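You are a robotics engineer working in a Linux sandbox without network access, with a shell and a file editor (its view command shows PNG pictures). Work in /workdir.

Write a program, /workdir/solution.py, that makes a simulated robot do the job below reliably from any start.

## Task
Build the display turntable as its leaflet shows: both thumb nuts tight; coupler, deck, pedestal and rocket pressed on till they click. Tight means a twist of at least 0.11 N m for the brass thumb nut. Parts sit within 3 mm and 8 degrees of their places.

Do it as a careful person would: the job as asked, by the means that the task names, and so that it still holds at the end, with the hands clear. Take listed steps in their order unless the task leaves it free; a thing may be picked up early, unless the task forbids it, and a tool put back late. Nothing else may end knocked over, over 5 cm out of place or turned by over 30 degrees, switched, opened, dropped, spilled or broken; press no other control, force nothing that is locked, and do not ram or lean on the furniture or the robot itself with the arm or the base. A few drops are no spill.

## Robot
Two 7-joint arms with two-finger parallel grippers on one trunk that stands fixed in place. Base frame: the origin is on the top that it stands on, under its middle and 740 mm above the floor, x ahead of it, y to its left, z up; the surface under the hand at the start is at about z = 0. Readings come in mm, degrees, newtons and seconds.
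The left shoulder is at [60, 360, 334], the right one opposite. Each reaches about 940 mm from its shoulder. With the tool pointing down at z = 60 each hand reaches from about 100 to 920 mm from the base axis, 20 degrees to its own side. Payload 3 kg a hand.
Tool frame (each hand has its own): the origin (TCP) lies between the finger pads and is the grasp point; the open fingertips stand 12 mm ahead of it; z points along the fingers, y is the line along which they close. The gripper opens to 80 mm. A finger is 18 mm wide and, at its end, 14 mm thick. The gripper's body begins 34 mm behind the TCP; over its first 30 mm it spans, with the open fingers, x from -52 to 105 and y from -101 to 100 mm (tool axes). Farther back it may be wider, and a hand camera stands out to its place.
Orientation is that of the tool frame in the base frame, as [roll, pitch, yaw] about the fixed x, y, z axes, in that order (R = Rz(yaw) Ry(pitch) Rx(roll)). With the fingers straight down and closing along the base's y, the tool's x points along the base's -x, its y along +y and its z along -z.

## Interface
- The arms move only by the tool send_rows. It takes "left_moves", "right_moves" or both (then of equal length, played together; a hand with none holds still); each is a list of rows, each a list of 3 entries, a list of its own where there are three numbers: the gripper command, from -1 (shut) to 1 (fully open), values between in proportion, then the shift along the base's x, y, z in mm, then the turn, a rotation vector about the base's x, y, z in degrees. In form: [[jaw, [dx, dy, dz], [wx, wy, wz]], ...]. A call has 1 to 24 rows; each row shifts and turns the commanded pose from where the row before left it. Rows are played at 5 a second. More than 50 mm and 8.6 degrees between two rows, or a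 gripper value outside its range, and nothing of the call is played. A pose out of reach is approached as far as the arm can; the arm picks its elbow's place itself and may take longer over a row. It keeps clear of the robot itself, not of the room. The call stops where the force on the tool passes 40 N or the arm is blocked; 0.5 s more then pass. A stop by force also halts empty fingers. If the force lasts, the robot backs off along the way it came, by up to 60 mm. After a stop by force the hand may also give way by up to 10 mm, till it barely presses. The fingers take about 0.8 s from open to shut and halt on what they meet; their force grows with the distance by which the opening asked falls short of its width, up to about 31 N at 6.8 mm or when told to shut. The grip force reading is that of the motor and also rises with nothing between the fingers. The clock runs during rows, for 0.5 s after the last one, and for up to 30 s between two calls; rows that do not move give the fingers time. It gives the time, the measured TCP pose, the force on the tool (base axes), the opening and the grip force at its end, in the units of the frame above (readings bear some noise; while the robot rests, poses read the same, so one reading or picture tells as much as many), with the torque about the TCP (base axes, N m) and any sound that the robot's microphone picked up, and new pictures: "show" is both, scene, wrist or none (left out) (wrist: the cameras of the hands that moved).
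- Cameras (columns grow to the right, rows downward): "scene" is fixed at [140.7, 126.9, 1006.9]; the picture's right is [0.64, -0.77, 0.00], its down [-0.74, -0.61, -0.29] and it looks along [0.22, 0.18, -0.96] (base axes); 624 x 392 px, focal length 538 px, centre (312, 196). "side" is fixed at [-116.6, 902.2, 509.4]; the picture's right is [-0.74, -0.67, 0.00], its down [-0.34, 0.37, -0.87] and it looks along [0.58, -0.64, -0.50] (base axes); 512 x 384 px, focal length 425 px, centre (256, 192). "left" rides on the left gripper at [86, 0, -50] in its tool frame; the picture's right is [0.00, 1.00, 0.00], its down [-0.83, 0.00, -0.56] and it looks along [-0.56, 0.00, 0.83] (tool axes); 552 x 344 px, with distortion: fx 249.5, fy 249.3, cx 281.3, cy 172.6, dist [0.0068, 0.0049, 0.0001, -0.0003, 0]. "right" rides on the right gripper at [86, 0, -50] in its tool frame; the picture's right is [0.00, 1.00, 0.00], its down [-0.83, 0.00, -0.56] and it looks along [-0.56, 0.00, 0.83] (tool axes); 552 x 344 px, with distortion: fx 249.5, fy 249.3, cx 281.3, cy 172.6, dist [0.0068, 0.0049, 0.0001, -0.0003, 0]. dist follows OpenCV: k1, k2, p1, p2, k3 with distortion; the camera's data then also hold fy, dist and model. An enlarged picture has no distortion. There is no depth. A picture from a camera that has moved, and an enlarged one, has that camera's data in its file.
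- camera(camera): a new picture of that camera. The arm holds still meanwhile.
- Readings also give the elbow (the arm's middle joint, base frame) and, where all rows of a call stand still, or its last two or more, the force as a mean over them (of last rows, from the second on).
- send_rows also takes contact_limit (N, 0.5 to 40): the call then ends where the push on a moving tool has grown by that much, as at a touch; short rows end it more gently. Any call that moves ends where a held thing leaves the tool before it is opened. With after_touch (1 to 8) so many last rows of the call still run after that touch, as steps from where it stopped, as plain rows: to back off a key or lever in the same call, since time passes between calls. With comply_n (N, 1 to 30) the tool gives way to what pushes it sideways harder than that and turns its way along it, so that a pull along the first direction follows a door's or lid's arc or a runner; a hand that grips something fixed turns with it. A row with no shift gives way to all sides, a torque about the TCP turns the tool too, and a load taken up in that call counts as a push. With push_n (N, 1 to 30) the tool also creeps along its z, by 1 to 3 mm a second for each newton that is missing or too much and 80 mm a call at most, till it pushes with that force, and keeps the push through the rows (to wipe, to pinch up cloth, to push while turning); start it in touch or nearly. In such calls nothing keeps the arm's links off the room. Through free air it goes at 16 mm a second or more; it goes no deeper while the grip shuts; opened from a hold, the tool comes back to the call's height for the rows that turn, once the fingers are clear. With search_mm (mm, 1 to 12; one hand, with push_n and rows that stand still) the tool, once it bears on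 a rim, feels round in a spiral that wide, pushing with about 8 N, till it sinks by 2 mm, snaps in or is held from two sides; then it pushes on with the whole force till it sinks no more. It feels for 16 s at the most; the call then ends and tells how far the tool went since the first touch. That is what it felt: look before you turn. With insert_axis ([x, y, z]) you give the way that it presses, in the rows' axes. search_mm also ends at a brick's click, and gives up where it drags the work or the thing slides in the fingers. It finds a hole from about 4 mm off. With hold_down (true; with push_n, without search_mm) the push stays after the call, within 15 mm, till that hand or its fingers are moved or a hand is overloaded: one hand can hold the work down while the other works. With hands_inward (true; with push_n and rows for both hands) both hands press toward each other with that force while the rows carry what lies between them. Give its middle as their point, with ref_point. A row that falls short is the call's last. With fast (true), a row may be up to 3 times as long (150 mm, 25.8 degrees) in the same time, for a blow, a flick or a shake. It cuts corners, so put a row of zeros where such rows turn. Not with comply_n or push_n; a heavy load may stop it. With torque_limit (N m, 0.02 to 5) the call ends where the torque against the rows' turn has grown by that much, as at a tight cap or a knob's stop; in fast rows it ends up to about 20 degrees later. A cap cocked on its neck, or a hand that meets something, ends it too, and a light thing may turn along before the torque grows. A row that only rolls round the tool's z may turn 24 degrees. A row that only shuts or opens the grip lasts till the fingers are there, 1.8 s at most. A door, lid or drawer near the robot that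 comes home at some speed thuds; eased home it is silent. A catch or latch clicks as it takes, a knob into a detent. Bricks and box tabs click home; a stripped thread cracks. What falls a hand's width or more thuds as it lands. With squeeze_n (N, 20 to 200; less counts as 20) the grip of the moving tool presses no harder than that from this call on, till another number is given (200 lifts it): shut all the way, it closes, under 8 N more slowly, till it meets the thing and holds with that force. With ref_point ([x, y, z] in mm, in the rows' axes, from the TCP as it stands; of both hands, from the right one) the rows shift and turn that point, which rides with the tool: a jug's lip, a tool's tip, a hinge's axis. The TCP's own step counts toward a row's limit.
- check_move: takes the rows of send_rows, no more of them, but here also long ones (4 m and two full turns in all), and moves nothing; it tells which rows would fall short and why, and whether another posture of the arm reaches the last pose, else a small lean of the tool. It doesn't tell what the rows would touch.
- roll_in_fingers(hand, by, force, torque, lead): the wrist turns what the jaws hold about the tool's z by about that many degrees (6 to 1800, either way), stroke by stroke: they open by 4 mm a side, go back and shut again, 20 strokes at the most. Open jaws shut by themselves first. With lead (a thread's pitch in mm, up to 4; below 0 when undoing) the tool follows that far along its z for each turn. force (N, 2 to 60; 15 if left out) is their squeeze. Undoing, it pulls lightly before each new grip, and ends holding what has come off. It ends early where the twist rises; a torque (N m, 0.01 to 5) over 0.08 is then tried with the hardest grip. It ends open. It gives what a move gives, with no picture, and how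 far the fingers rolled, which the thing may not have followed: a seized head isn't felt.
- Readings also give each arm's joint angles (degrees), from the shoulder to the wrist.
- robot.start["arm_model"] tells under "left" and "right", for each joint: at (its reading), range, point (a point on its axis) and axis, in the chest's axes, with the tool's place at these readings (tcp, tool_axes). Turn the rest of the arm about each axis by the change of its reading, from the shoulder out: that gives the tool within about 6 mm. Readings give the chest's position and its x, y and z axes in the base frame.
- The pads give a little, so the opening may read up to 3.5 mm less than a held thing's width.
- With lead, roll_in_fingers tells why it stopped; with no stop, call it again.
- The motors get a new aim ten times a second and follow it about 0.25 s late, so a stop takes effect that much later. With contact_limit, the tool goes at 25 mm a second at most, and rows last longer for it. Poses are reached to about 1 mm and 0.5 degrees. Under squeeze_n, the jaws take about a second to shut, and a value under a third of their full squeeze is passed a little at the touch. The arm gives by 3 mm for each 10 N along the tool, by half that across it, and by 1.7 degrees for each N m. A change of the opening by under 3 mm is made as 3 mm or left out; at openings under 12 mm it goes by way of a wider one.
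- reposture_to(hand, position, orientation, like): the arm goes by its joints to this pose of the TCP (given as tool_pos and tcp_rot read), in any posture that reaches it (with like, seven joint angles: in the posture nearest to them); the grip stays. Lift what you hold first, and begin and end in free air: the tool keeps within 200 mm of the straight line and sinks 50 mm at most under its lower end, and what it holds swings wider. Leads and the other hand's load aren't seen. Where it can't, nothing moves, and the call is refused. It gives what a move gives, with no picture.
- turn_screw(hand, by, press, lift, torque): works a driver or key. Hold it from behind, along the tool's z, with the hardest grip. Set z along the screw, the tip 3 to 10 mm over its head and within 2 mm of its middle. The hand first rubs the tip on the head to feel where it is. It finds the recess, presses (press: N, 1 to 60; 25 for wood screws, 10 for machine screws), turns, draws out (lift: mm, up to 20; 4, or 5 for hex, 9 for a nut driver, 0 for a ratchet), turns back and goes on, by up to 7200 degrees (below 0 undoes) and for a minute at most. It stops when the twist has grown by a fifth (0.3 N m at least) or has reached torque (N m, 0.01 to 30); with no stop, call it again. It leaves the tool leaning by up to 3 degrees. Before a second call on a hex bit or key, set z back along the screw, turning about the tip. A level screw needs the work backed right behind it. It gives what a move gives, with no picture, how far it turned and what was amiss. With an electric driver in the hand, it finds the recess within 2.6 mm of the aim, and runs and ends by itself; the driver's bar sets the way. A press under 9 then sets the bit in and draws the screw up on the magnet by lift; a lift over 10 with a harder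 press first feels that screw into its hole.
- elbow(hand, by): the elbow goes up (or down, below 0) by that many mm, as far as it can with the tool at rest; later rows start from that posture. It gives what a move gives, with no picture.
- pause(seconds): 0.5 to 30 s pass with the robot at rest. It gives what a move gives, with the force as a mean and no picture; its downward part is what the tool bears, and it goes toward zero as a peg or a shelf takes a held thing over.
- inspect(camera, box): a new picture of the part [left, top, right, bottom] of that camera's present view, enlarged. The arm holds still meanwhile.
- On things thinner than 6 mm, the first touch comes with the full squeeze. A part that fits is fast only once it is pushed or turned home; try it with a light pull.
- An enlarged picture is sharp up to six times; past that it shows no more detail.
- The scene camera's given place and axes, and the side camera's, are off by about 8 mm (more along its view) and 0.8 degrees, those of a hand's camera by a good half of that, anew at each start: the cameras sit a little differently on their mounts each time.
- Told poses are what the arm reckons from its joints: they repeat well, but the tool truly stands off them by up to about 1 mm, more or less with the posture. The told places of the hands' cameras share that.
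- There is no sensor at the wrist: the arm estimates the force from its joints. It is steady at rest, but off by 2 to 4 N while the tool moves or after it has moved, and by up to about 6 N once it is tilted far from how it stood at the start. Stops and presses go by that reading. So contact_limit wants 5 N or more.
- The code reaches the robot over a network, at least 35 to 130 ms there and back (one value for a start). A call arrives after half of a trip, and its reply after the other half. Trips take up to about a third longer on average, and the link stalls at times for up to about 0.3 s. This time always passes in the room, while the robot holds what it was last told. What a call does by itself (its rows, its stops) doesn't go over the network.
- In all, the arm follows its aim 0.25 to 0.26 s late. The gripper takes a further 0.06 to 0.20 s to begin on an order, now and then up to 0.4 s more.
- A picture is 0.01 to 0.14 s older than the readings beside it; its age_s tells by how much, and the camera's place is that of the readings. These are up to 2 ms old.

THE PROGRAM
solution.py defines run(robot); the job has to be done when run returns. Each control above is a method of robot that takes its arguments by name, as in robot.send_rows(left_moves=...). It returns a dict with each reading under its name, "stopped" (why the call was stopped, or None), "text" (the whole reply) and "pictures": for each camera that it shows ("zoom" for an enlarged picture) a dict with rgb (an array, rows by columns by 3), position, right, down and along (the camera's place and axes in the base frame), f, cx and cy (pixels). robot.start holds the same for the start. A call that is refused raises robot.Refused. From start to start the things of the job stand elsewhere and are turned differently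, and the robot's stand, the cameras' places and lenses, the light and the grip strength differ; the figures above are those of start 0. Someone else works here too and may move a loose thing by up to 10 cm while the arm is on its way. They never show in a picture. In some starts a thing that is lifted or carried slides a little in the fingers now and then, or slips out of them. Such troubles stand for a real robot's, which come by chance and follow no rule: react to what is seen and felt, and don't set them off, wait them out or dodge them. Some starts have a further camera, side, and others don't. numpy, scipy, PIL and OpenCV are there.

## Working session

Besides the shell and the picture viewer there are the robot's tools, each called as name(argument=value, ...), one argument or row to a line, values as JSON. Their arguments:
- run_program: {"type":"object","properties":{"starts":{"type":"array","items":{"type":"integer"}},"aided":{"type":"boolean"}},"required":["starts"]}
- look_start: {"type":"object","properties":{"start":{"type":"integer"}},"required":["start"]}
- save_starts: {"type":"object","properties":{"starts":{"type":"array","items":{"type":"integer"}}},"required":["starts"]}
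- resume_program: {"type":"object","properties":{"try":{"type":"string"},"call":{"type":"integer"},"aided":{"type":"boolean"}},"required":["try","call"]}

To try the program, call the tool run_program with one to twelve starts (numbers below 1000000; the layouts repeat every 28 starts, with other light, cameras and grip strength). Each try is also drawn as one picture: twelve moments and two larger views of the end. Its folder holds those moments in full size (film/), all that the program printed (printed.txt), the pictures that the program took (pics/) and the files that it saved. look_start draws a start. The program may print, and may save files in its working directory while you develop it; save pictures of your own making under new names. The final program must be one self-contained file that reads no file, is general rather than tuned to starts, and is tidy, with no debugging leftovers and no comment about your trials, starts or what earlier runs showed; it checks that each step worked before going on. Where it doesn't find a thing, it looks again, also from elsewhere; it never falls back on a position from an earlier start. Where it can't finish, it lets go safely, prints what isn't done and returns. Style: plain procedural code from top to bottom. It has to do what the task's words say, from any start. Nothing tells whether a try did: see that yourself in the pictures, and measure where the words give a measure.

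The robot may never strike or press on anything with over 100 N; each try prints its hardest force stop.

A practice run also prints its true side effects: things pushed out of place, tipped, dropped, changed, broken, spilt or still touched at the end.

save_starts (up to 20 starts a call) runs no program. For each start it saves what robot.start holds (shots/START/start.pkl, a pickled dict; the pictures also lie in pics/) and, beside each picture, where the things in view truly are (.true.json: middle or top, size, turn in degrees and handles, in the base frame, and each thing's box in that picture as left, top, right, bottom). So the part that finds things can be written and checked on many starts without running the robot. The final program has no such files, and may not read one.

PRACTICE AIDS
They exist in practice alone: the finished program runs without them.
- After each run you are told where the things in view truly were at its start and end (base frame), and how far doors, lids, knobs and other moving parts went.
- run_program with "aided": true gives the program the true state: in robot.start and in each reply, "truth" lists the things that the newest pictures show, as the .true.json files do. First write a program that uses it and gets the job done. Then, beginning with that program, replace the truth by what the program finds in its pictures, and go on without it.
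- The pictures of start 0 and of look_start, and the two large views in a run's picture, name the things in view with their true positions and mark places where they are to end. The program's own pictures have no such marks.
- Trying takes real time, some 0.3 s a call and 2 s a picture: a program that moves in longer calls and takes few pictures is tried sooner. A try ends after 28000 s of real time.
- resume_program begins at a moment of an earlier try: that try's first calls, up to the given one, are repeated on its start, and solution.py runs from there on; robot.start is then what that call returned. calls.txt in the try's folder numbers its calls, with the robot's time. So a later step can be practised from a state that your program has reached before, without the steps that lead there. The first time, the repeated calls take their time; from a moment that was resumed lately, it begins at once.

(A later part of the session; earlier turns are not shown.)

```bash
cd /workdir; cat src/i_looking.py
```

```text
# ---------------------------------------------------------------- looking with the left hand's camera

# Where the camera stands to look over the whole top; each search goes on to the next list.
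STATIONS = [[(370, y, 470) for y in (660, 420, 180, -60)], [(440, y, 430) for y in (-120, 90, 300, 510, 720)],
            [(330, y, 520) for y in (760, 530, 280, 40)]]
SURVEY_BOXES = [(138, 0, 414, 184), (138, 160, 414, 344)]
FINGER_BOX, FINGER_OPENING = (120, 170, 440, 344), 50


def take_view(cell, box=None):
    """A picture from the hand at rest: of this part of what its camera sees, or of all."""
    if not cell.at_rest:
        call(cell, "pause", seconds=0.5)
    box = [int(side) for side in ((0, 0, *cell.lens.size) if box is None else box)]
    picture, tool = call(cell, "inspect", camera="left", box=box)["pictures"]["zoom"], tool_now(cell)
    screens = [(finger_shape(cell.now["left_opening"]), tool)] + ([(cell.held.shape, tool @ cell.held.hold)] if cell.held else [])
    return SimpleNamespace(
        tool=tool, camera=tool @ cell.mount, f=picture["f"], centre=np.array([picture["cx"], picture["cy"]]) - 0.5, screens=screens,
        size=np.array(picture["rgb"].shape[1::-1]), image=cv2.GaussianBlur(np.float32(picture["rgb"]), (0, 0), 0.8) * cell.gains)


def close_view(cell, point, radius):
    """An enlarged picture of what lies within this radius of the point."""
    lens, seen = cell.lens, moved(inv(tool_now(cell) @ cell.mount), point)
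    depth = max(seen[2], 40)
    half = lens.size / 2 * np.clip(2 * radius * lens.f / depth / lens.size[1], 1 / 6, 1)
    middle = np.clip(seen[:2] / depth * lens.f + lens.centre, half, lens.size - half)
    return take_view(cell, np.r_[middle - half, middle + half])


def point_camera(cell, target, distance, pitch=10, yaw=0):
    """Bring the camera this far from the target, with the hand as near to this yaw as the arm allows."""
    around, options = surroundings(cell), []
    for turn, flatter, farther in product(range(-150, 181, 30), (0, 20), (0, 60)):
        pose = pointing_down(STILL, yaw + turn, pitch - flatter)
        pose[:3, 3] = target - moved(pose @ cell.mount, (distance + farther) * UP)
        joints = postures(pose)
        if len(joints):
            cost = posture_cost(joints, arm_room(joints, around, True, load_points(cell)), around)
            options.append(SimpleNamespace(cost=cost.min() + abs(turn) + 2 * flatter + farther, joints=joints[cost.argmin()]))
    if not cheapest(options):
        raise RuntimeError("the camera can't be brought to where it would see")
    travel(cell, cheapest(options).joints)


def go_to_station(cell, station):
    point_camera(cell, station * (1 - UP), station[2], pitch=34)


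def survey(cell):
    """Pictures of the whole top, from other places than the last time."""
    views, cell.surveys = [], cell.surveys + 1
    for station in STATIONS[(cell.surveys - 1) % len(STATIONS)]:
        go_to_station(cell, station)
        if not cell.held:
            set_jaws(cell, WIDE_OPEN)
        views += [take_view(cell, box) for box in SURVEY_BOXES]
    for view in views:
        read_colours(view)
    return views


def finger_marks(opening):
    """The lines on the fingers that face the camera: each tip, and both borders of the light side."""
    lines = [((3, 10.8), (8.5, 10.8)), ((9.55, 7), (9.55, -5)), ((14.35, 6), (14.35, -4))]
    marks = [(np.array([(8.75, side * (opening / 2 + y), z) for y, z in line]), np.array([1.0, 0, 0])) for line in lines for side in (1, -1)]
    return make_shape([(None, box((0, 1), (0, 1), (-101, -100)))], marks, 0.4)


def find_fingers(view, opening):
    """How far the dark fingertips stand, in the view, from where the camera's mount puts them."""
    dark_then_light = ([((y, 9.9), (y, 11.9)) for y in np.linspace(3, 8.5, 6)] + [((8.8, z), (10.3, z)) for z in np.linspace(-5, 7, 6)]
                       + [((6, z), (13, z)) for z in (-4, 1, 6)])
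    steps, brightness, score = np.arange(-14, 14.1, 0.5), np.log(view.image.mean(2) + 6), 0
    shifts = box(steps, steps, steps)
    for pair, side in product(dark_then_light, (1, -1)):
        pixels = [project(view, moved(view.tool, shifts + (8.75, side * (opening / 2 + y), z))) for y, z in pair]
        dark, light = (brightness[tuple(np.int32(np.clip(each + 0.5, 0, view.size - 1)).T[::-1])] for each in pixels)
        score = score + np.clip(light - dark, -0.6, 0.6)
    return shifts[score.argmax()]


def calibrate_on_fingers(cell, view, shift=STILL):
    """Correct the camera's mount so that the fingers are seen where they are; gives how well they match."""
    view.camera, view.screens = view.tool @ cell.mount, []
    pose, share = fit([view], finger_marks(cell.now["left_opening"]), view.tool @ frame(shift), np.array([1.5, 1.5, 1.5, 0, 0, 0.7]), 1.2,
                      view.tool[:3, :3], STILL)
    log("fingers", vec(inv(view.tool) @ pose), share); shot("fingers", view, [(finger_marks(cell.now["left_opening"]), pose)])  #dbg
    if share > 0.4:
        cell.mount = inv(pose) @ view.camera
    return share


def prepare_camera(cell):
    """Set the camera's colours by the wooden top, and its place on the hand by the fingers."""
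    for station in (STATIONS[0][2], STATIONS[0][1], STATIONS[1][2]):
        go_to_station(cell, station)
        set_jaws(cell, FINGER_OPENING)
        cell.gains = cell.gains * white_balance([take_view(cell)])
        view = take_view(cell, FINGER_BOX)
        if calibrate_on_fingers(cell, view, find_fingers(view, cell.now["left_opening"])) > 0.4:
            cell.calibrated = True
            return
    raise RuntimeError("the hand's camera doesn't show the fingers")


def level_camera(cell):
    """Turn the camera's mount till the plinth, seen from close by, lies level."""
    view = close_view(cell, moved(cell.plinth.pose, TOP * UP), 110)
    set_jaws(cell, FINGER_OPENING)
    fingers = take_view(cell, FINGER_BOX)
    for _ in range(2):
        view.camera = view.tool @ cell.mount
        pose, share = fit([view], cell.plinth.shape, cell.plinth.pose, np.array([6, 6, 3, 1, 1, 2]), 6)
        eye, tilt = view.camera[:3, 3], np.degrees(cross(pose[:3, 2], UP))
        log("level", vec(pose), share)  #dbg
        if share < 0.5 or norm(tilt) > 2:
            raise RuntimeError("the plinth doesn't show clearly")
        levelling = frame(eye, tilt) @ frame(-eye)
        cell.mount, cell.plinth.pose = inv(view.tool) @ levelling @ view.camera, levelling @ pose
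        calibrate_on_fingers(cell, fingers)


def find_plinth(cell, views):
    """Find the plinth in the survey, then look closely for its exact pose and for which way round it stands."""
    plinth, before = cell.plinth, cell.plinth.pose
    for found in detect(views, {"plinth": plinth.shape})[:2]:
        plinth.pose = found.pose
        point_camera(cell, moved(plinth.pose, TOP * UP), 270)
        view = take_view(cell)
        plinth.pose = fit([view], plinth.shape, plinth.pose, np.array([6, 6, 3, 0, 0, 3]), 10)[0]
        view = close_view(cell, moved(plinth.pose, TOP * UP), 110)
        fits = [fit([view], plinth.shape, plinth.pose @ spin(turn), np.array([2, 2, 2, 0.5, 0.5, 1]), 3) for turn in (0, 90, 180, 270)]
        pose, share = max(fits, key=lambda entry: entry[1] - apart(entry[0], before)[1] / 9000)
        plinth.pose = frame(turn=np.degrees(cross(pose[:3, 2], UP))) @ pose
        plinth.pose[:3, 3] = pose[:3, 3]
        log("plinth", vec(plinth.pose), [round(s, 2) for _, s in fits], true_of(cell, plinth)); shot("plinth", view, [(plinth.shape, pose)])  #dbg
        if share > 0.45:
            return
    plinth.pose = before
    raise RuntimeError("the plinth is not to be seen")


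def track_plinth(cell):
    """Bring the plinth's pose up to date from where the hand is; tells whether it was seen about where it had been."""
    plinth, view = cell.plinth, take_view(cell)
    pose, share = fit([view], plinth.shape, plinth.pose, np.array([4, 4, 0.7, 0, 0, 3]), 6)
    log("track", vec(pose), round(share, 2), true_of(cell, plinth)); shot("track", view, [(plinth.shape, pose)])  #dbg
    if share > 0.4:
        plinth.pose = pose
    return share > 0.4


def refresh(cell, views):
    """Bring what is known of the loose things up to date with these views."""
    for thing in [thing for thing in cell.things if thing.name not in ("plinth", "leaflet")]:
        showing = [view for view in views if in_sight(view, thing, cell.things)]
        if showing:
            seen = judged(showing, thing)
            thing.pose, thing.sureness = seen.pose, seen.sureness
            log_thing("lost" if seen.sureness < 0.2 else "kept", cell, thing)  #dbg
    cell.things = [thing for thing in cell.things if thing.sureness > 0.2]
    wanted = [step.name for step in cell.steps if not step.turns]
    for names in ({"rack"} | {"deck"} & set(wanted), set(wanted) - {"deck"}):
        for thing in detect(views, {name: SHAPES[name] for name in sorted(names)}, cell.things):
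            if thing.sureness > 0.35 or sum(other.name == thing.name for other in cell.things) < wanted.count(thing.name):
                cell.things.append(thing)
                log_thing("new", cell, thing)  #dbg


def take_stock(cell, views):
    """Work out from a survey where everything stands, and where the top is bare."""
    for view in views:
        view.camera = view.tool @ cell.mount
    cell.things = [cell.plinth] + (find_leaflets(views, cell.plinth.pose[0, 3] + 90) or [t for t in cell.things if t.name == "leaflet"])
    log("leaflets", [vec(t.pose) for t in cell.things[1:]])  #dbg
    refresh(cell, views)
    cell.wood, cell.stale = np.float32(bare_wood(views, GROUND)), False
    log_missing(cell)  #dbg


def look_over(cell):
    views = survey(cell)
    find_plinth(cell, views)
    if cell.first_place is None:
        level_camera(cell)
        cell.first_place = cell.plinth.pose
    take_stock(cell, views)


def open_wide(cell):
    """Take empty fingers out of the camera's way, if there is room."""
    if not cell.held and hand_room(surroundings(cell).points, cell.aim, WIDE_OPEN) > 4:
        set_jaws(cell, WIDE_OPEN)


def look_around(cell):
    """See what lies under the hand."""
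    open_wide(cell)
    view = take_view(cell)
    read_colours(view)
    refresh(cell, [view])
    shot("around", view, [(t.shape, t.pose) for t in cell.things])  #dbg


def measure_hold(cell):
    """See how the part really sits in the fingers; tells whether it was seen there."""
    part = cell.held
    view = close_view(cell, moved(tool_now(cell) @ part.hold, part.shape.middle), 1.2 * part.shape.radius)
    view.screens, pads = view.screens[:1], moved(inv(part.hold), PAD * UP)
    loose, grooved = np.array([2, 0.3, 2, 0.7, 4, 1.5]), np.array([0.4, 0.3, 2, 0.4, 0.7, 3 if KINDS[part.name].symmetry else 0])

    def fitted(slide, spread):
        return fit([view], part.shape, view.tool @ slide @ part.hold, spread, 2.5, view.tool[:3, :3], pads)

    pose, share = fitted(np.eye(4), loose if part.grip.closing or slant_of(part.hold) > 5 else grooved)
    if share < 0.55:
        slides = [frame((x, 0, z + PAD), (0, turn, 0)) @ frame(-PAD * UP) for x, z, turn in product((0, 4, -4), (0, 4, 8, -3), (0, 12, -12))]
        other, best = max((fitted(slide, loose) for slide in slides), key=lambda entry: entry[1])
        pose, share = (other, best) if best > share + 0.08 else (pose, share)
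    log("hold", part.name, vec(inv(view.tool) @ pose @ inv(part.hold)), round(share, 2)); shot("hold", view, [(part.shape, pose)])  #dbg
    if share > 0.3:
        part.hold = inv(view.tool) @ pose
    return share > 0.3


def sharpen_on(cell, seat, radius):
    """Shift the plinth's pose till what lies round this seat matches exactly."""
    plinth = cell.plinth
    view = close_view(cell, moved(plinth.pose @ seat, STILL), radius)
    pose, share = fit([view], plinth.shape, plinth.pose, np.array([0.7, 0.7, 0, 0, 0, 0]), 1.5)
    log("sharpen", (pose - plinth.pose)[:3, 3], round(share, 2)); shot("sharpen", view, [(plinth.shape, pose), *view.screens[1:]])  #dbg
    if share > 0.4:
        plinth.pose = pose


def seen_on_seat(cell, name, seat, heights):
    """The pose of a part on or above its seat, or None if it isn't to be seen there from any side."""
    shape, plinth, tracked = SHAPES[name], cell.plinth, True
    under = joined([(SHAPES["plinth"], np.eye(4))] + [(SHAPES[other], at) for other, at in cell.built if at is not seat])
    middle, spread = shape.middle + np.mean(heights) * UP, np.array([0.4, 0.4, 2, 0, 0, 4 if KINDS[name].symmetry else 0])
    for yaw in (None, 0, 90, -90):
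        if yaw is not None:
            leave(cell)
            if not tracked:
                look_over(cell)
            point_camera(cell, moved(plinth.pose @ seat, middle), 220, yaw=yaw)
        tracked = track_plinth(cell)
        if tracked:
            view = close_view(cell, moved(plinth.pose @ seat, middle), 1.2 * shape.radius + 0.5 * max(heights))
            fits = [fit([view], shape, raised(plinth.pose @ seat, height), spread, 2, screens=[(under, plinth.pose)]) for height in heights]
            pose, share = max(fits, key=lambda entry: entry[1])
            log("seen", name, vec(inv(plinth.pose @ seat) @ pose), [round(s, 2) for _, s in fits], true_of(cell, thing_at(name, pose))); shot("seen", view, [(shape, pose)], [(under, plinth.pose)])  #dbg
            if share > 0.4:
                return pose
    return None
```

```bash
cd /workdir; cat src/j_handling.py src/y_debug.py; cat st.sh lg.sh shot.sh t15.py
```

```text
# ---------------------------------------------------------------- handling the parts

MOST_FAILURES = 4  # in one step


def choose(cell, step):
    """A loose part for this step and the grasp for it; the top is searched again if none is known."""
    def doubt(thing):
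        return apart(thing.pose, cell.plinth.pose)[0] / 1200 - thing.sureness

    for _ in range(len(STATIONS)):
        if cell.stale:
            look_over(cell)
        for thing in sorted((thing for thing in cell.things if thing.name == step.name), key=doubt):
            grasp = plan_grasp(cell, thing, step.seat)
            log_thing(f"plan {grasp and (round(grasp.cost), grasp.direct, vec(grasp.pose), grasp.joints.round())}", cell, thing)  #dbg
            if grasp:
                return thing, grasp
        cell.stale = True
    raise RuntimeError(f"no {step.name} is to be seen where the hand could take it")


def descend(cell, pose, what):
    """Bring the open fingers down round something, feeling for the last of the way."""
    if not (move(cell, raised(pose, 40)) and move(cell, pose, step=5, touch=9)) and apart(tool_now(cell), pose)[0] > 2.5:
        raise RuntimeError(f"something is in the way of the fingers at the {what}")


def still_there(cell, thing, grasp):
    """Look at the thing from above. Gives the tool pose for the grasp, or None if the thing or its neighbours have moved."""
    hold = inv(grasp.pose) @ thing.pose
    look_around(cell)
    view = close_view(cell, middle_of(thing), 1.2 * thing.shape.radius + 8)
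    read_colours(view)
    seen = judged([view], thing)
    thing.pose, thing.sureness = seen.pose, seen.sureness
    log_thing(f"close {seen.share:.2f}", cell, thing); shot("close", view, [(thing.shape, thing.pose)])  #dbg
    there = seen.share > 0.5 and seen.sureness > 0.15
    cell.things = [other for other in cell.things if other is not thing] + [thing] * there
    pose = thing.pose @ inv(hold)
    distance, angle = apart(pose, grasp.pose)
    room = hand_room(surroundings(cell, thing).points, pose, grasp.grip.opening, RISE)
    return pose if there and distance < 12 and angle < 15 and room > 0.8 else None


def pick_up(cell, step):
    """Take a part for this step; tells whether it is held so that it can go straight onto its seat."""
    for _ in range(5):
        thing, grasp = choose(cell, step)
        hover_over(cell, grasp)
        pose = still_there(cell, thing, grasp)
        if pose is not None:
            break
        leave(cell)
    else:
        raise RuntimeError(f"the {step.name} is never where it was seen")
    set_jaws(cell, grasp.grip.opening)
    descend(cell, pose, step.name)
    set_jaws(cell, 0)
    if not -3.6 < cell.now["left_opening"] - grasp.grip.width < 1.5:
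        set_jaws(cell, grasp.grip.opening)
        raise RuntimeError(f"the fingers have not closed on the {step.name} as they should")
    cell.things = [other for other in cell.things if other is not thing]
    cell.held = SimpleNamespace(**vars(thing), grip=grasp.grip, hold=hold_at(pose, grasp.grip, thing))
    leave(cell)
    return grasp.direct


def let_go(cell):
    """Open the fingers and draw the hand up off the part."""
    opening, cell.held = cell.held.grip.release, None
    set_jaws(cell, opening)
    lift(cell)


def set_down(cell, step):
    """Put the held part on a bare spot of the top."""
    part = cell.held
    for _ in range(4):
        measure_hold(cell)
        way = plan_set_down(cell, part, part.hold, part.grip.release, step.seat)
        if not way:
            break
        log("set down", vec(way.pose), way.joints.round(), bool(way.onward))  #dbg
        hover_over(cell, way)
        look_around(cell)
        points = surroundings(cell).points
        nearest = norm(points[:, :2] - moved(way.result, part.shape.middle)[:2], axis=1).min()
        if nearest > way.radius + 3 and hand_room(points, way.pose, part.grip.release, RISE) > 0.8:
            move(cell, raised(way.pose, 15))
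            move(cell, raised(way.pose, -3), step=2, touch=6)
            let_go(cell)
            cell.things.append(thing_at(part.name, way.result))
            look_around(cell)
            return leave(cell)
        leave(cell)
    raise RuntimeError(f"there is no place to put the {part.name} down")


def hover_over_seat(cell, step):
    """Bring the held part over its seat, wherever the plinth now stands; gives the seat, turned as suits the arm."""
    part = cell.held
    for _ in range(3):
        way = plan_mount(cell, surroundings(cell), part.name, step.seat, part.hold, part.grip.release)
        if not way:
            break
        log("mount", vec(way.pose), way.joints.round(), round(way.cost))  #dbg
        hover_over(cell, way)
        if not measure_hold(cell) or slant_of(part.hold) > KINDS[part.name].most_slant + 6:
            break
        if not track_plinth(cell):
            leave(cell)
            look_over(cell)
        else:
            pose = cell.plinth.pose @ way.seat @ inv(part.hold)
            distance, angle = apart(pose, way.pose)
            if distance < 15 and angle < 10 and hand_room(surroundings(cell).points, pose, part.grip.release, RISE) > 0.5:
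                return way.seat
            leave(cell)
    raise RuntimeError(f"the {part.name} can't be brought to its seat as it is held")


def press_on(cell, seat):
    """Lower the held part onto its seat and push it down; tells whether it was felt or heard to go home."""
    part, known = cell.held, KINDS[cell.held.name]

    def above(height):
        return raised(cell.plinth.pose @ seat @ inv(part.hold), height)

    def gap():
        return tool_now(cell)[2, 3] - above(0)[2, 3]

    for _ in range(3):
        move(cell, above(min(known.depth + 22, gap())))
        move(cell, above(known.depth + 7), step=5, touch=9)
        measure_hold(cell)
        track_plinth(cell)
        sharpen_on(cell, raised(seat, known.depth), max(24, part.shape.radius))
        move(cell, above(known.depth + 2.5), step=5)
        cell.heard = ""
        move(cell, above(-1.5), step=1, touch=7)
        log("gap", round(gap(), 1), "of", known.depth)  #dbg
        if gap() > known.depth - 2:
            push(cell, 8, search_mm=3)
            log("gap after search", round(gap(), 1))  #dbg
        for force in (8, 14, 22, 30, 30) if known.clicks else (8, 14):
            if gap() < known.depth - 2 and not ("snap" in cell.heard if known.clicks else gap() < 1.2):
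                push(cell, force)
                log("gap at", force, round(gap(), 1), cell.heard)  #dbg
        if gap() < known.depth - 2:
            return "snap" in cell.heard if known.clicks else gap() < 2.2
    raise RuntimeError(f"the {part.name} doesn't go onto its seat")


def note_built(cell, built):
    """Keep this list of (name, seat) as what is on the plinth, and make it part of the plinth's model."""
    cell.built, pieces = built, [("plinth", np.eye(4)), *built]
    cell.plinth.shape = joined([(SHAPES[name], seat) for name, seat in pieces])
    cell.plinth.tops = [(half_x, half_y, seat[2, 3] + height) for name, seat in pieces for half_x, half_y, height in KINDS[name].tops]


def install(cell, step):
    """Fetch a part, take it anew if need be, put it on its seat, and see that it sits there."""
    for _ in range(4):
        if pick_up(cell, step):
            break
        set_down(cell, step)
    else:
        raise RuntimeError(f"there is no grasp that brings the {step.name} to its seat")
    seat = hover_over_seat(cell, step)
    home = press_on(cell, seat)
    let_go(cell)
    open_wide(cell)
    note_built(cell, cell.built + [(step.name, seat)])
    pose = None
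    try:
        pose = seen_on_seat(cell, step.name, seat, np.arange(0, KINDS[step.name].depth + 3, 3))
    finally:
        home = home and pose is not None and apart(pose, cell.plinth.pose @ seat)[0] < 4.5
        if not home:
            note_built(cell, cell.built[:-1])
            cell.things += [] if pose is None else [thing_at(step.name, pose, 2)]
            cell.stale = pose is None
    if not home:
        raise RuntimeError(f"the {step.name} is not home on its seat")


def tighten(cell, step):
    """Spin the nut down its stud, then turn it till the wrist feels it tight."""
    if step.again and apart(cell.plinth.pose, cell.first_place)[1] > 8:
        return  # the nuts were tight enough to take the whole plinth along; more tries would only turn it farther
    way = plan_strokes(cell, cell.plinth.pose @ step.seat)
    if not way:
        raise RuntimeError("the fingers have no room to turn the nut")
    log("strokes", way.sweep, vec(way.pose), way.joints.round())  #dbg
    on_plinth = inv(cell.plinth.pose) @ way.pose
    hover_over(cell, way)
    open_wide(cell)
    if not track_plinth(cell):
        cell.stale = True
        raise RuntimeError("the plinth is not where it was")
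    sharpen_on(cell, step.seat, 24)
    start, count = cell.plinth.pose @ on_plinth, way.sweep // 24
    set_jaws(cell, NUT_OPENING)
    descend(cell, start, "nut")
    stroke = [row(0), *[row(0, turn=-24 * UP)] * count, row(NUT_OPENING), *[row(NUT_OPENING, turn=24 * UP)] * count]
    strokes, step.free_turn = step.free_turn // way.sweep, 0
    if not play(cell, stroke * strokes):
        raise RuntimeError("the hand was stopped while it spun the nut")
    for _ in range(1200 // way.sweep):
        reply = call(cell, "roll_in_fingers", hand="left", by=min(way.sweep, 110), force=60, torque=NUT_TORQUE, lead=THREAD_PITCH)
        cell.aim, tight = tool_now(cell), "twist" in (reply["stopped"] or "")
        if tight:
            break
        move(cell, start)
    move(cell, start)
    lift(cell)
    open_wide(cell)
    note_built(cell, [(name, step.seat if name == "nut" and apart(seat, step.seat)[0] < 9 else seat) for name, seat in cell.built])
    pose = seen_on_seat(cell, "nut", step.seat, (0, 2, 4))
    if not tight or pose is None or (inv(cell.plinth.pose @ step.seat) @ pose)[2, 3] > 1.5:
        raise RuntimeError("the nut has not come tight")


def free_hand(cell, step):
    """Get the hand up and empty, wherever the last step has left it."""
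    if apart(cell.aim, tool_now(cell))[0] > 2 or apart(cell.aim, tool_now(cell))[1] > 2:
        cell.aim = tool_now(cell)
    if not cell.held:
        set_jaws(cell, cell.opening or cell.now["left_opening"] + 7)
    leave(cell)
    if cell.held:
        set_down(cell, step)


def start_cell(robot):
    """All that the program knows and keeps track of."""
    lens = robot.start["pictures"]["left"]
    camera = frame(lens["position"], Rotation.from_matrix(np.c_[lens["right"], lens["down"], lens["along"]]).as_rotvec(degrees=True))
    plinth = thing_at("plinth", frame((0, 0, -999)))
    cell = SimpleNamespace(
        robot=robot, now=dict(robot.start), heard="", at_rest=True, opening=WIDE_OPEN, held=None,
        goal=np.eye(4), failed=[], refused=[np.full(7, 999)],
        lens=SimpleNamespace(f=lens["f"], centre=np.array([lens["cx"], lens["cy"]]), size=np.array(lens["rgb"].shape[1::-1])),
        gains=np.ones(3, np.float32), calibrated=False, surveys=0, stale=True,
        plinth=plinth, first_place=None, things=[plinth], built=[], steps=leaflet_steps())
    cell.aim = cell.entry = cell.hover = tool_now(cell)
    cell.mount = inv(cell.aim) @ camera
    return cell


def run(robot):
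    cell = start_cell(robot)
    park_right_hand(cell)
    while cell.steps and len(cell.failed) < MOST_FAILURES:
        step = cell.steps[0]
        log("=====", step.name, step.turns, cell.now["time"])  #dbg
        try:
            free_hand(cell, step)
            if not cell.calibrated:
                prepare_camera(cell)
            if cell.stale:
                look_over(cell)
            (tighten if step.turns else install)(cell, step)
            cell.steps, cell.failed = cell.steps[1:], []
        except RuntimeError as trouble:
            print(f"Trouble: {trouble}.")
            log("TROUBLE", trouble)  #dbg
            cell.failed.append(cell.goal)
    try:
        free_hand(cell, step)
        go_to_station(cell, STATIONS[0][2])
    except RuntimeError as trouble:
        print(f"Trouble: {trouble}.")
    left = [("tightening a " if step.turns else "") + step.name for step in cell.steps]
    print("Not done: " + ", ".join(left) + "." if left else "The turntable is built.")


import time as _time, pickle as _pickle, os as _os
np.set_printoptions(precision=2, suppress=True, linewidth=250)
_D = SimpleNamespace(log=None, n=0, truth=[], calls=0, t0=_time.time())
def vec(T): return np.r_[T[:3, 3], turn_of(T)]
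def log(*a):
    if _D.log is None: _D.log = open('log.txt', 'w')
    print(*a, file=_D.log, flush=True)
def log_call(cell, control, arguments, reply):
    _D.calls += 1
    if reply.get('truth') and reply.get('pictures'): _D.truth = reply['truth']; _D.all = getattr(_D, 'all', {}); _D.all.update({(t['name'], tuple(t['centre'])): t for t in reply['truth']})
    if control in ('pause', 'inspect'): return
    n = cell.now; opts = {k: v for k, v in arguments.items() if k in ('contact_limit', 'push_n', 'search_mm', 'by')}
    extra = '; '.join(l[:170] for l in reply['text'].split('\n') if not l.startswith(('left_', 'right_', 'chest', 'time', 'left j', 'right j')))
    like = f" dq {np.abs(np.array(arguments['like']) - n['left_joint angles']).max():.0f} dp {np.array(n['left_tool_pos']) - arguments['position']}" if 'like' in arguments else ''
    log(f"  #{_D.calls} t{n['time']} r{_time.time() - _D.t0:.0f} {control[:4]}{len(arguments.get('left_moves', ''))}{opts or ''} {n['left_tool_pos']} {n['left_tcp_rot']} F{n['left_ft_force']} w{n['left_opening']} g{n['left_grip_force']}{like} {extra}")
def true_of(cell, thing):
    m = middle_of(thing); c = [(norm(m[:2] - t['centre'][:2]), k) for k, t in enumerate(_D.truth) if t['name'].endswith(thing.name)]
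    if not c: return 'T?'
    t = _D.truth[min(c)[1]]
    return f"T{t['centre']} y{t.get('yaw')} t{t.get('tilt')} d{min(c)[0]:.1f}"
def log_thing(what, cell, thing):
    if what == 'kept': return
    log(what, thing.name, middle_of(thing), f"lean {lean_of(thing.pose):.0f} yaw {np.degrees(np.arctan2(thing.pose[1, 1], thing.pose[0, 1])) - 90:.0f} sure {thing.sureness:.2f}", true_of(cell, thing) if what[:4] != 'plan' else '')
def log_missing(cell):
    log('stock', sorted(f"{t.name}:{t.sureness:.2f}" for t in cell.things))
def shot(name, view, items, screens=()):
    _D.n += 1
    im = np.uint8(np.clip(view.image, 0, 255))[:, :, ::-1].copy()
    for m, T in items:
        for a in outline(view, m, T, screens)[1]: im[int(a[1] + 0.5), int(a[0] + 0.5)] = (255, 0, 255)
    cv2.imwrite(f'dbg_{_D.calls:04d}_{name}.jpg', im, [cv2.IMWRITE_JPEG_QUALITY, 88])
    if name in ('hold', 'seen', 'close', 'sharpen'):
        _pickle.dump(dict(view={k: v for k, v in vars(view).items() if k in ('tool', 'camera', 'f', 'centre', 'size')}, poses=[T for _, T in items], call=_D.calls), open(f'dbg_{_D.calls:04d}_{name}.pkl', 'wb'))
#!/bin/bash
# st.sh RUN: per start: steps reached and troubles
for d in runs/$1_start*; do s=${d##*start}; echo -n "$s(L$((s%28))): "; awk '/^=====/{n=substr($2,1,3) ($3=="True"?"T":""); t=$4; if(!tr) k++; tr=0} /^TROUBLE/{sub(/TROUBLE /,""); printf "[%s L%d %s] ", n, NR, substr($0,1,70); tr=1} /^  #/{tt=$2; rr=$3} END{print "-> step",k,n,tt,rr}' $d/log.txt; tail -n 3 $d/printed.txt | grep -v "^Trouble\|is built" | cut -c1-150; done
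#!/bin/bash
# lg.sh run start from to [width]: log between line numbers
sed -n $3,$4p runs/$1_start$2/log.txt | grep -v "off aim" | sed -E 's/ r[0-9]+ / /; s/\{.contact_limit.: ([0-9]+)\}/c\1/; s/\{.push_n.: ([0-9]+)\}/P\1/; s/.push_n.: /P/; s/, .search_mm.: /S/; s/, /,/g; s/ +/ /g; s/ dq [0-9] dp [^]]*\]//; s/\[ /[/g; s/array//g; s/stops so far: [0-9]+(,the hardest at [0-9]+ N)?;?//; s/hardest press of base,trunk or arm so far: [0-9]+ N;?//; s/\(left hand\): //; s/the force on the tool changed by as much as was asked.*/TOUCH/; s/; the commanded.*//; s/left hand out of reach,approached as far as the arm can/OOR/; s/the left tool went since the first touch/went/; s/(-?180\.0|-?179\.[0-9]),/D,/; s/ g[0-9.]+//; s/\.[0-9]+([],])/\1/g9' | cut -c1-${5:-170}
#!/bin/bash
# shot.sh run start line: the dbg picture belonging to that log line
n=$(head -n $3 runs/$1_start$2/log.txt | grep "^  #" | tail -1 | sed -E 's/  #([0-9]+).*/\1/'); k=$(sed -n $3p runs/$1_start$2/log.txt | cut -d' ' -f1)
for f in runs/$1_start$2/dbg_*_$k.jpg; do c=$(basename $f | cut -c5-8); if [ $((10#$c)) -gt $n ]; then echo $f; break; fi; done
import json,os
from dev import *
globals().update(load(*'abcdefg'))
def layout(s):
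    th={}
    for f in sorted(glob.glob(f'shots/{s}/pics/*.true.json')):
        for t in json.load(open(f))['things']: th[(t['name'],tuple(t['centre']))]=t
    out=[]
    for t in th.values():
        k=t['name'].split()[-1]
        if k not in SHAPES: continue
        if k=='leaflet': T=frame((*t['centre'][:2],0),(0,0,t['yaw']))
        else:
            T=frame(t['centre'],(0,0,t['yaw']))@frame(turn=(0,t['tilt'],0))@spin(45 if t['tilt']==95 else 0)@frame(-np.array([11 if k=='motor' else 0,0,t['size'][2]/2]))
            T=settled(SHAPES[k],T,7.8 if k=='spacer' and t['centre'][2]>15 else 0)
        out.append(thing_at(k,T))
    P=[t for t in out if t.name=='plinth'][0]
    if not any(t.name=='leaflet' for t in out): out.append(thing_at('leaflet',frame({1:(630,427,0),9:(582,393,0)}.get(s,(634,round((P.pose[1,3]-20)/50)*50+20,0)),(0,0,-90))))
    return out,P
def pitch(T): return np.degrees(np.arctan2(T[2,0],-T[2,2]))
if __name__=='__main__':
  for s in map(int,sys.argv[1:]):
    things,P=layout(s); L=[t for t in things if t.name=='leaflet'][0]; t0=time.time()
    wood=np.float32((GROUND[...,1]<L.pose[1,3]+315)&(GROUND[...,0]<L.pose[0,3]-96)&(GROUND[...,1]>L.pose[1,3]-380)&(GROUND[...,0]>60))
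    cell=SimpleNamespace(things=things,plinth=P,wood=wood,failed=[],refused=[np.full(7,999)],now={'left_joint angles':[0,0,0,120,0,60,0]}); out=[]
    for name,seat in [(q.name,q.seat) for q in leaflet_steps() if not q.turns]:
        c=[t for t in things if t.name==name]
        if not c: out.append(name[:3]+':absent'); continue
        th=c[0]; msg=name[:3]
        for k in range(4):
            g=plan_grasp(cell,th,seat)
            if not g: msg+=f':NOGRASP@{th.pose[0,3]:.0f},{th.pose[1,3]:.0f}'; break
            hold=hold_at(g.pose,g.grip,th); msg+=(f"<{g.grip.opening-g.grip.width:.0f},{g.grip.aside}>" if abs(g.grip.opening-g.grip.width-9)>.1 else ""); msg+=f":{g.cost:.0f}"+(f"p{pitch(g.pose):.0f}" if abs(pitch(g.pose))>1 else '')+('f' if abs(g.joints[4])>90 else '')
            if g.direct:
                m=plan_mount(cell,surroundings(cell,th),name,seat,hold,g.grip.release); seat=m.seat; msg+=(f'>f{m.cost:.0f}' if abs(m.joints[4])>90 else '')+(f">p{pitch(m.pose):.0f}" if abs(pitch(m.pose))>1 else ''); break
            d=plan_set_down(cell,th,hold,g.grip.release,seat)
            if not d: msg+=':NOSPOT'; break
            msg+=f"(S p{pitch(d.pose):.0f} l{lean_of(d.pose@hold):.0f})"; th.pose=d.result
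        th.pose=P.pose@seat; things.remove(th)
        if name=='nut':
            w=plan_strokes(cell,raised(th.pose,NUT_TIGHT-NUT_LOOSE)); msg+=f"[{w.sweep} c{w.cost:.0f}{'f'*int(abs(w.joints[4])>90)}]" if w else '[NOSWEEP]'; seat=raised(seat,NUT_TIGHT-NUT_LOOSE)
        P.shape=joined([(P.shape,np.eye(4)),(th.shape,seat)]); out.append(msg)
    print(s,f"{time.time()-t0:.0f}s r{norm(P.pose[:2,3]-SHOULDER[:2]):.0f}",*out,flush=True)
```

```bash
cd /workdir; ./st.sh 040; ./lg.sh 040 115 160 200 230
```

```text
112(L0): [nutT L302 reposture_to was refused: it found no way there; nothing moved] -> step 17 roc t1126.2 r1510
113(L1): [nut L233 the hand can't get over its goal] [nut L331 no nut is to be seen where the hand could take it] [nut L358 the hand can't get over its goal] [nut L371 the arm has stopped short] [nut L397 the hand can't get over its goal] -> step 5 nut t607.3 r896
Not done: nut, tightening a nut, tightening a nut, tightening a nut, tightening a nut, post, post, post, post, coupler, deck, pedestal, rocket.
114(L2): [nutT L325 something is in the way of the fingers at the nut] [nutT L342 the hand was stopped while it spun the nut] [nutT L360 something is in the way of the fingers at the nut] [nutT L376 something is in the way of the fingers at the nut] -> step 7 nutT t504.4 r779
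Not done: tightening a nut, tightening a nut, tightening a nut, post, post, post, post, coupler, deck, pedestal, rocket.
115(L3): [mot L172 the hand can't get over its goal] [mot L180 the hand can't get over its goal] [mot L188 the hand can't get over its goal] [mot L196 the hand can't get over its goal] -> step 3 mot t246.8 r451
Not done: motor, nut, nut, tightening a nut, tightening a nut, tightening a nut, tightening a nut, post, post, post, post, coupler, deck, pedestal, ro
116(L4): -> step 17 roc t1044.8 r1400
117(L5): -> step 17 roc t1364.5 r1846
118(L6): -> step 17 roc t998.0 r1402
119(L7): -> step 17 roc t887.8 r1225
120(L8): [spa L102 the spacer has slipped out of the fingers] [spa L274 there is no grasp that brings the spacer to its seat] [spa L412 there is no grasp that brings the spacer to its seat] [spa L550 there is no grasp that brings the spacer to its seat] -> step 2 spa t603.1 r889
Not done: spacer, motor, nut, nut, tightening a nut, tightening a nut, tightening a nut, tightening a nut, post, post, post, post, coupler, deck, pede
121(L9): [nut L275 the arm has stopped short] [nut L308 the fingers have not closed on the nut as they should] [nutT L422 the hand was stopped while it spun the nut] [nutT L440 something is in the way of the fingers at the nut] [nutT L513 the nut has not come tight] [nutT L520 reposture_to was refused: it found no way there; nothing moved] -> step 7 nutT t816.4 r1212
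Not done: tightening a nut, tightening a nut, tightening a nut, post, post, post, post, coupler, deck, pedestal, rocket.
122(L10): [nut L273 the arm has stopped short] [nut L276 the arm has stopped short] [pos L597 the post has slipped out of the fingers] [pos L753 there is no grasp that brings the post to its seat] [pos L777 the post has slipped out of the fingers] [roc L1129 the arm has stopped short] [roc L1132 the arm has stopped short] [roc L1135 the arm has stopped short] [roc L1139 the arm has stopped short] -> step 17 roc t1463.1 r1839
Not done: rocket.
123(L11): [nut L315 the arm has stopped short] -> step 17 roc t1316.8 r1806
 #125 t216.0 send1 [306.6,249.5,104.7] [D,-0.2,-2.1] F[0.1,-0.6,0.4] w79.9 
track [338.39 262.32 -0.64 -0. 0. -92.11] 0.93 T[339.0,262.0,28.0] y-92.0 t0 d0.4
seen spacer [-0.07 -0.33 -0.21 -0. -0. -0. ] [0.98,0.98,0.44,0.38,0.29,0.21,0.24,0.23,0,0,0] T[306,250,37] y144.0 t0 d0.3
===== motor False 217.2
 #129 t218.5 send1 [307.0,248.9,104.8] [D,0.2,-2.1] F[1.3,-0.4,-0.1] w79.9 
plan (167,True,([172.44,431.78, 20.38,159.93, 66. ,-21.06]),([20., 10., -63., 164.,-160., -28., -18.])) motor [184.92 444.2 17.35] lean 0 yaw -135 sure 0.47 
 #130 t224.1 repo0 [558.4,404.0,159.1] [-169.3,36.7,-157.1] F[1.2,1.4,0] w79.9 
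 #131 t228.5 repo0 [172.3,431.7,104.8] [D,15.0,44.8] F[0.6,-1.6,0.0] w79.9 
 #132 t229.4 send1 [172.3,431.4,95.5] [D,15.0,44.8] F[-0.5,-1.1,0.1] w79.9 OOR: row 1 (row 1: the arm would meet the robot's body; short by 5.0 mm and 0.0 degrees)
TROUBLE the hand can't get over its goal
===== motor False 229.4
 #133 t230.2 send1 [173.1,432.3,105.5] [D,15.0,44.8] F[1.1,-1.2,-0.7] w79.9 
plan (225,True,([172.44,431.78, 20.38,159.93, 66. ,-21.06]),([20., 10., -63., 164.,-160., -28., -18.])) motor [184.92 444.2 17.35] lean 0 yaw -135 sure 0.47 
 #134 t232.0 repo0 [173.1,432.3,105.4] [D,15.0,44.8] F[1.2,-1.2,-0.6] w79.9 
 #135 t232.8 send1 [172.7,431.9,96.5] [D,15.0,44.8] F[1.1,0.1,1.0] w79.9 OOR: row 1 (row 1: the arm would meet the robot's body; short by 5.0 mm and 0.0 degrees)
TROUBLE the hand can't get over its goal
===== motor False 232.8
 #136 t233.7 send1 [172.5,431.6,104.7] [D,14.9,44.8] F[0.5,0.2,-0.5] w79.9 
plan (305,True,([172.44,431.78, 20.38,159.93, 66. ,-21.06]),([20., 10., -63., 164.,-160., -28., -18.])) motor [184.92 444.2 17.35] lean 0 yaw -135 sure 0.47 
 #137 t235.5 repo0 [172.4,431.6,104.6] [D,15.0,44.8] F[0.5,0.2,-0.4] w79.9 
 #138 t236.3 send1 [172.9,431.4,96.0] [D,15.0,44.8] F[0.7,-1.2,1.2] w79.9 OOR: row 1 (row 1: the arm would meet the robot's body; short by 5.0 mm and 0.0 degrees)
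TROUBLE the hand can't get over its goal
===== motor False 236.3
 #139 t237.2 send1 [172.3,432.2,104.8] [D,15.0,44.8] F[0.6,-0.1,-1.1] w79.9 
plan (385,True,([172.44,431.78, 20.38,159.93, 66. ,-21.06]),([20., 10., -63., 164.,-160., -28., -18.])) motor [184.92 444.2 17.35] lean 0 yaw -135 sure 0.47 
 #140 t239.2 repo0 [172.3,432.1,104.7] [D,15.0,44.8] F[0.6,-0.1,-1.0] w79.9 
 #141 t240.1 send1 [172.7,431.9,96.3] [D,15.0,44.8] F[1.4,-0.1,0.5] w79.9 OOR: row 1 (row 1: the arm would meet the robot's body; short by 5.0 mm and 0.0 degrees)
TROUBLE the hand can't get over its goal
 #142 t240.9 send1 [172.4,432.0,104.1] [D,15.0,44.8] F[0.8,-1.3,-1.0] w79.9 
 #143 t243.9 repo0 [544.7,510.8,210.3] [141.5,-20.0,136.4] F[2.4,-0.1,-0] w79.9 
 #144 t246.8 repo0 [408.0,183.8,377.2] [D,-33.9,-179.9] F[1.4,-0.8,0.2] w79.9 
```

```bash
cd /workdir; ./lg.sh 040 114 300 380 230
```

```text
 #225 t417.5 roll0{'by': 96} [309.7,298.4,63.7] [D,0.1,107.5] F[1.1,-1.5,2.4] w26.8 fingers rolled: 96.0; strokes: 2
 #226 t420.9 send14 [309.8,296.9,63.7] [D,-0.1,-155.6] F[-1.4,-0.5,1.3] w23.8 
 #227 t435.0 roll0{'by': 96} [310.1,296.6,63.4] [D,-0.1,-165.8] F[-0.1,0.1,0.6] w27.8 fingers rolled: 27.0; strokes: 2; stopped: the twist at the wrist rose to the torque asked for
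 #228 t436.1 send2 [309.2,297.3,64.5] [D,0.0,-155.9] F[-0.8,1.0,0.5] w23.8 
 #229 t437.3 send3 [308.8,297.4,80.5] [D,0.0,-155.9] F[0.2,-1.5,-0.3] w23.8 
 #230 t438.4 send2 [308.6,297.6,109.0] [D,0.0,-156.0] F[1.5,0.1,0.9] w23.8 
 #231 t439.8 send1 [308.6,297.5,108.7] [D,-0.1,-156.0] F[1.5,0.1,1.0] w80.0 
track [279.53 314.46 0.41 -0. 0. -96.22] 0.88 T[280.0,314.0,28.0] y-96.0 t0 d1.2
seen nut [0.27 -0.06 0. 0. -0. -0. ] [0.78,0.78,0.28] T[310.0,297.0,55.0] y151.0 t0 d0.8
===== nut True 441.2
 #235 t442.4 send1 [308.6,297.5,108.7] [D,-0.1,-156.0] F[1.5,0.1,1.1] w80.0 
strokes 96 [246.7 303.96 64.31 155.88 90. -0. ] [-56. -15. 61. 164. -149. -27. 36.]
 #236 t447.2 repo0 [555.0,232.1,248.9] [148.3,37.5,120.3] F[-0.6,0.9,1] w80.0 
 #237 t451.5 repo0 [246.2,304.1,131.3] [D,-0.1,59.9] F[-0.4,-1.4,1.2] w80.0 
track [279.96 314.07 0.05 -0. 0. -96.19] 0.92 T[280.0,314.0,28.0] y-96.0 t0 d0.7
sharpen [-0.01 0.19 0. ] 0.6
 #241 t454.3 send1 [246.4,303.9,131.2] [D,-0.1,60.0] F[-0.4,-1.4,1.1] w24.4 
 #242 t455.1 send1 [246.8,304.1,116.2] [D,-0.1,60.0] F[-0.4,-0.2,1.5] w24.4 OOR: row 1 (row 1: the arm would meet the robot's body; short by 13.0 mm and 0.0 degrees)
TROUBLE something is in the way of the fingers at the nut
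===== nut True 455.1
 #243 t456.3 send3 [247.2,303.4,131.3] [D,-0.1,60.0] F[0.2,1.9,-1.4] w24.4 
 #244 t457.2 send1 [247.1,303.5,131.2] [D,0.3,59.9] F[0.4,2.3,-1.0] w24.4 
strokes 72 [247.12 303.74 63.95 171.19 55.62 -0. ] [-56. -15. 61. 164. -150. -27. 13.]
 #245 t458.9 repo0 [247.4,303.5,131.0] [D,-0.1,35.8] F[-1.0,-0.9,1.6] w24.4 
 #246 t460.4 send1 [247.4,303.6,130.9] [D,-0.1,35.9] F[-0.9,-0.9,1.5] w80.0 
track [279.69 314.05 -0.11 -0. 0. -96.17] 0.91 T[280.0,314.0,28.0] y-96.0 t0 d0.3
sharpen [0.06 0.17 0. ] 0.58
 #250 t463.3 send1 [247.4,303.6,130.9] [D,-0.1,35.9] F[-1.0,-1.0,1.6] w24.4 
 #251 t464.4 send1 [247.3,303.7,103.6] [D,-0.1,35.9] F[-1.3,-0.6,1.8] w24.4 
 #252 t467.1 send9c9 [246.7,303.9,64.0] [D,0.0,35.9] F[0.0,1.0,1.1] w24.4 
 #253 t469.7 send24 [246.7,303.5,63.6] [D,0.1,-4.1] F[-1.2,1.3,0.3] w24.0  stopped in row 8 the arm was blocked (arm near the robot's body)
TROUBLE the hand was stopped while it spun the nut
===== nut True 469.7
 #254 t470.9 send3 [246.7,304.0,79.6] [D,0.1,-4.1] F[-1.5,-2.2,0.4] w24.0 
 #255 t472.3 send3 [246.7,303.5,130.8] [D,0.0,-4.1] F[-1.0,-0.9,2.1] w24.0 
 #256 t474.2 send6 [247.4,303.2,130.6] [D,0.1,36.1] F[-1.0,1.2,2.5] w24.0 
strokes 48 [246.93 303.69 63.79 179.01 18.82 -0. ] [-55. -15. 61. 164. -150. -26. -11.]
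 #257 t475.8 repo0 [247.2,303.8,130.8] [D,0.0,11.9] F[1.1,-0.8,1.3] w24.0 
 #258 t477.3 send1 [247.2,303.3,130.7] [D,0.0,12.0] F[1.4,-0.6,1.6] w79.6 
track [279.57 313.7 -0.07 -0. 0. -96.24] 0.88 T[280.0,314.0,28.0] y-96.0 t0 d0.3
sharpen [0.01 0.17 0. ] 0.65
 #262 t480.3 send1 [247.2,303.3,130.6] [D,0.0,12.0] F[1.4,-0.7,1.7] w24.4 
 #263 t481.2 send1 [246.3,303.6,103.7] [D,0.1,12.0] F[-0.5,0.9,1.5] w24.4 
 #264 t483.9 send9c9 [247.4,303.6,71.2] [D,0.1,12.0] F[-0.9,0.3,2.0] w24.4  stopped in row 9 the arm was blocked (arm near the robot's body)
TROUBLE something is in the way of the fingers at the nut
===== nut True 483.9
 #265 t485.2 send3 [246.9,303.7,87.1] [D,0.1,12.0] F[1.0,-0.1,0.5] w24.4 
 #266 t486.4 send3 [247.5,303.9,130.6] [D,0.0,12.0] F[-3.1,-0.1,1.3] w24.4 
 #267 t487.3 send1 [247.4,304.0,130.5] [D,0.0,12.0] F[-3.1,-0.2,1.5] w24.4 
strokes 48 [246.75 303.37 63.83 -90. 155.88 0. ] [-55. -15. 61. 164. -150. -27. -143.]
 #268 t491.4 repo0 [247.1,303.2,130.9] [D,0.0,-120.0] F[-1.1,-1.5,1.4] w24.4 
 #269 t492.9 send1 [247.1,303.2,130.8] [D,0.0,-120.0] F[-1.2,-1.5,1.4] w79.8 
track [279.35 314.54 0.1 -0. 0. -96.26] 0.92 T[280.0,314.0,28.0] y-96.0 t0 d0.4
sharpen [-0. -0.4 0. ] 0.55
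 #273 t495.9 send1 [247.1,303.2,130.8] [D,0.0,-120.0] F[-1.1,-1.4,1.5] w24.4 
 #274 t496.7 send1 [246.9,303.5,117.7] [D,0.0,-120.0] F[-1.0,-1.3,1.2] w24.4 OOR: row 1 (row 1: the arm would meet the robot's body; short by 14.0 mm and 0.0 degrees); 
TROUBLE something is in the way of the fingers at the nut
 #275 t497.9 send3 [246.9,303.0,130.9] [D,0.0,-120.0] F[0.2,0.1,0.6] w24.4 
 #276 t498.7 send1 [246.9,303.0,130.8] [D,0.0,-120.0] F[0.2,0.2,0.7] w24.4 
```

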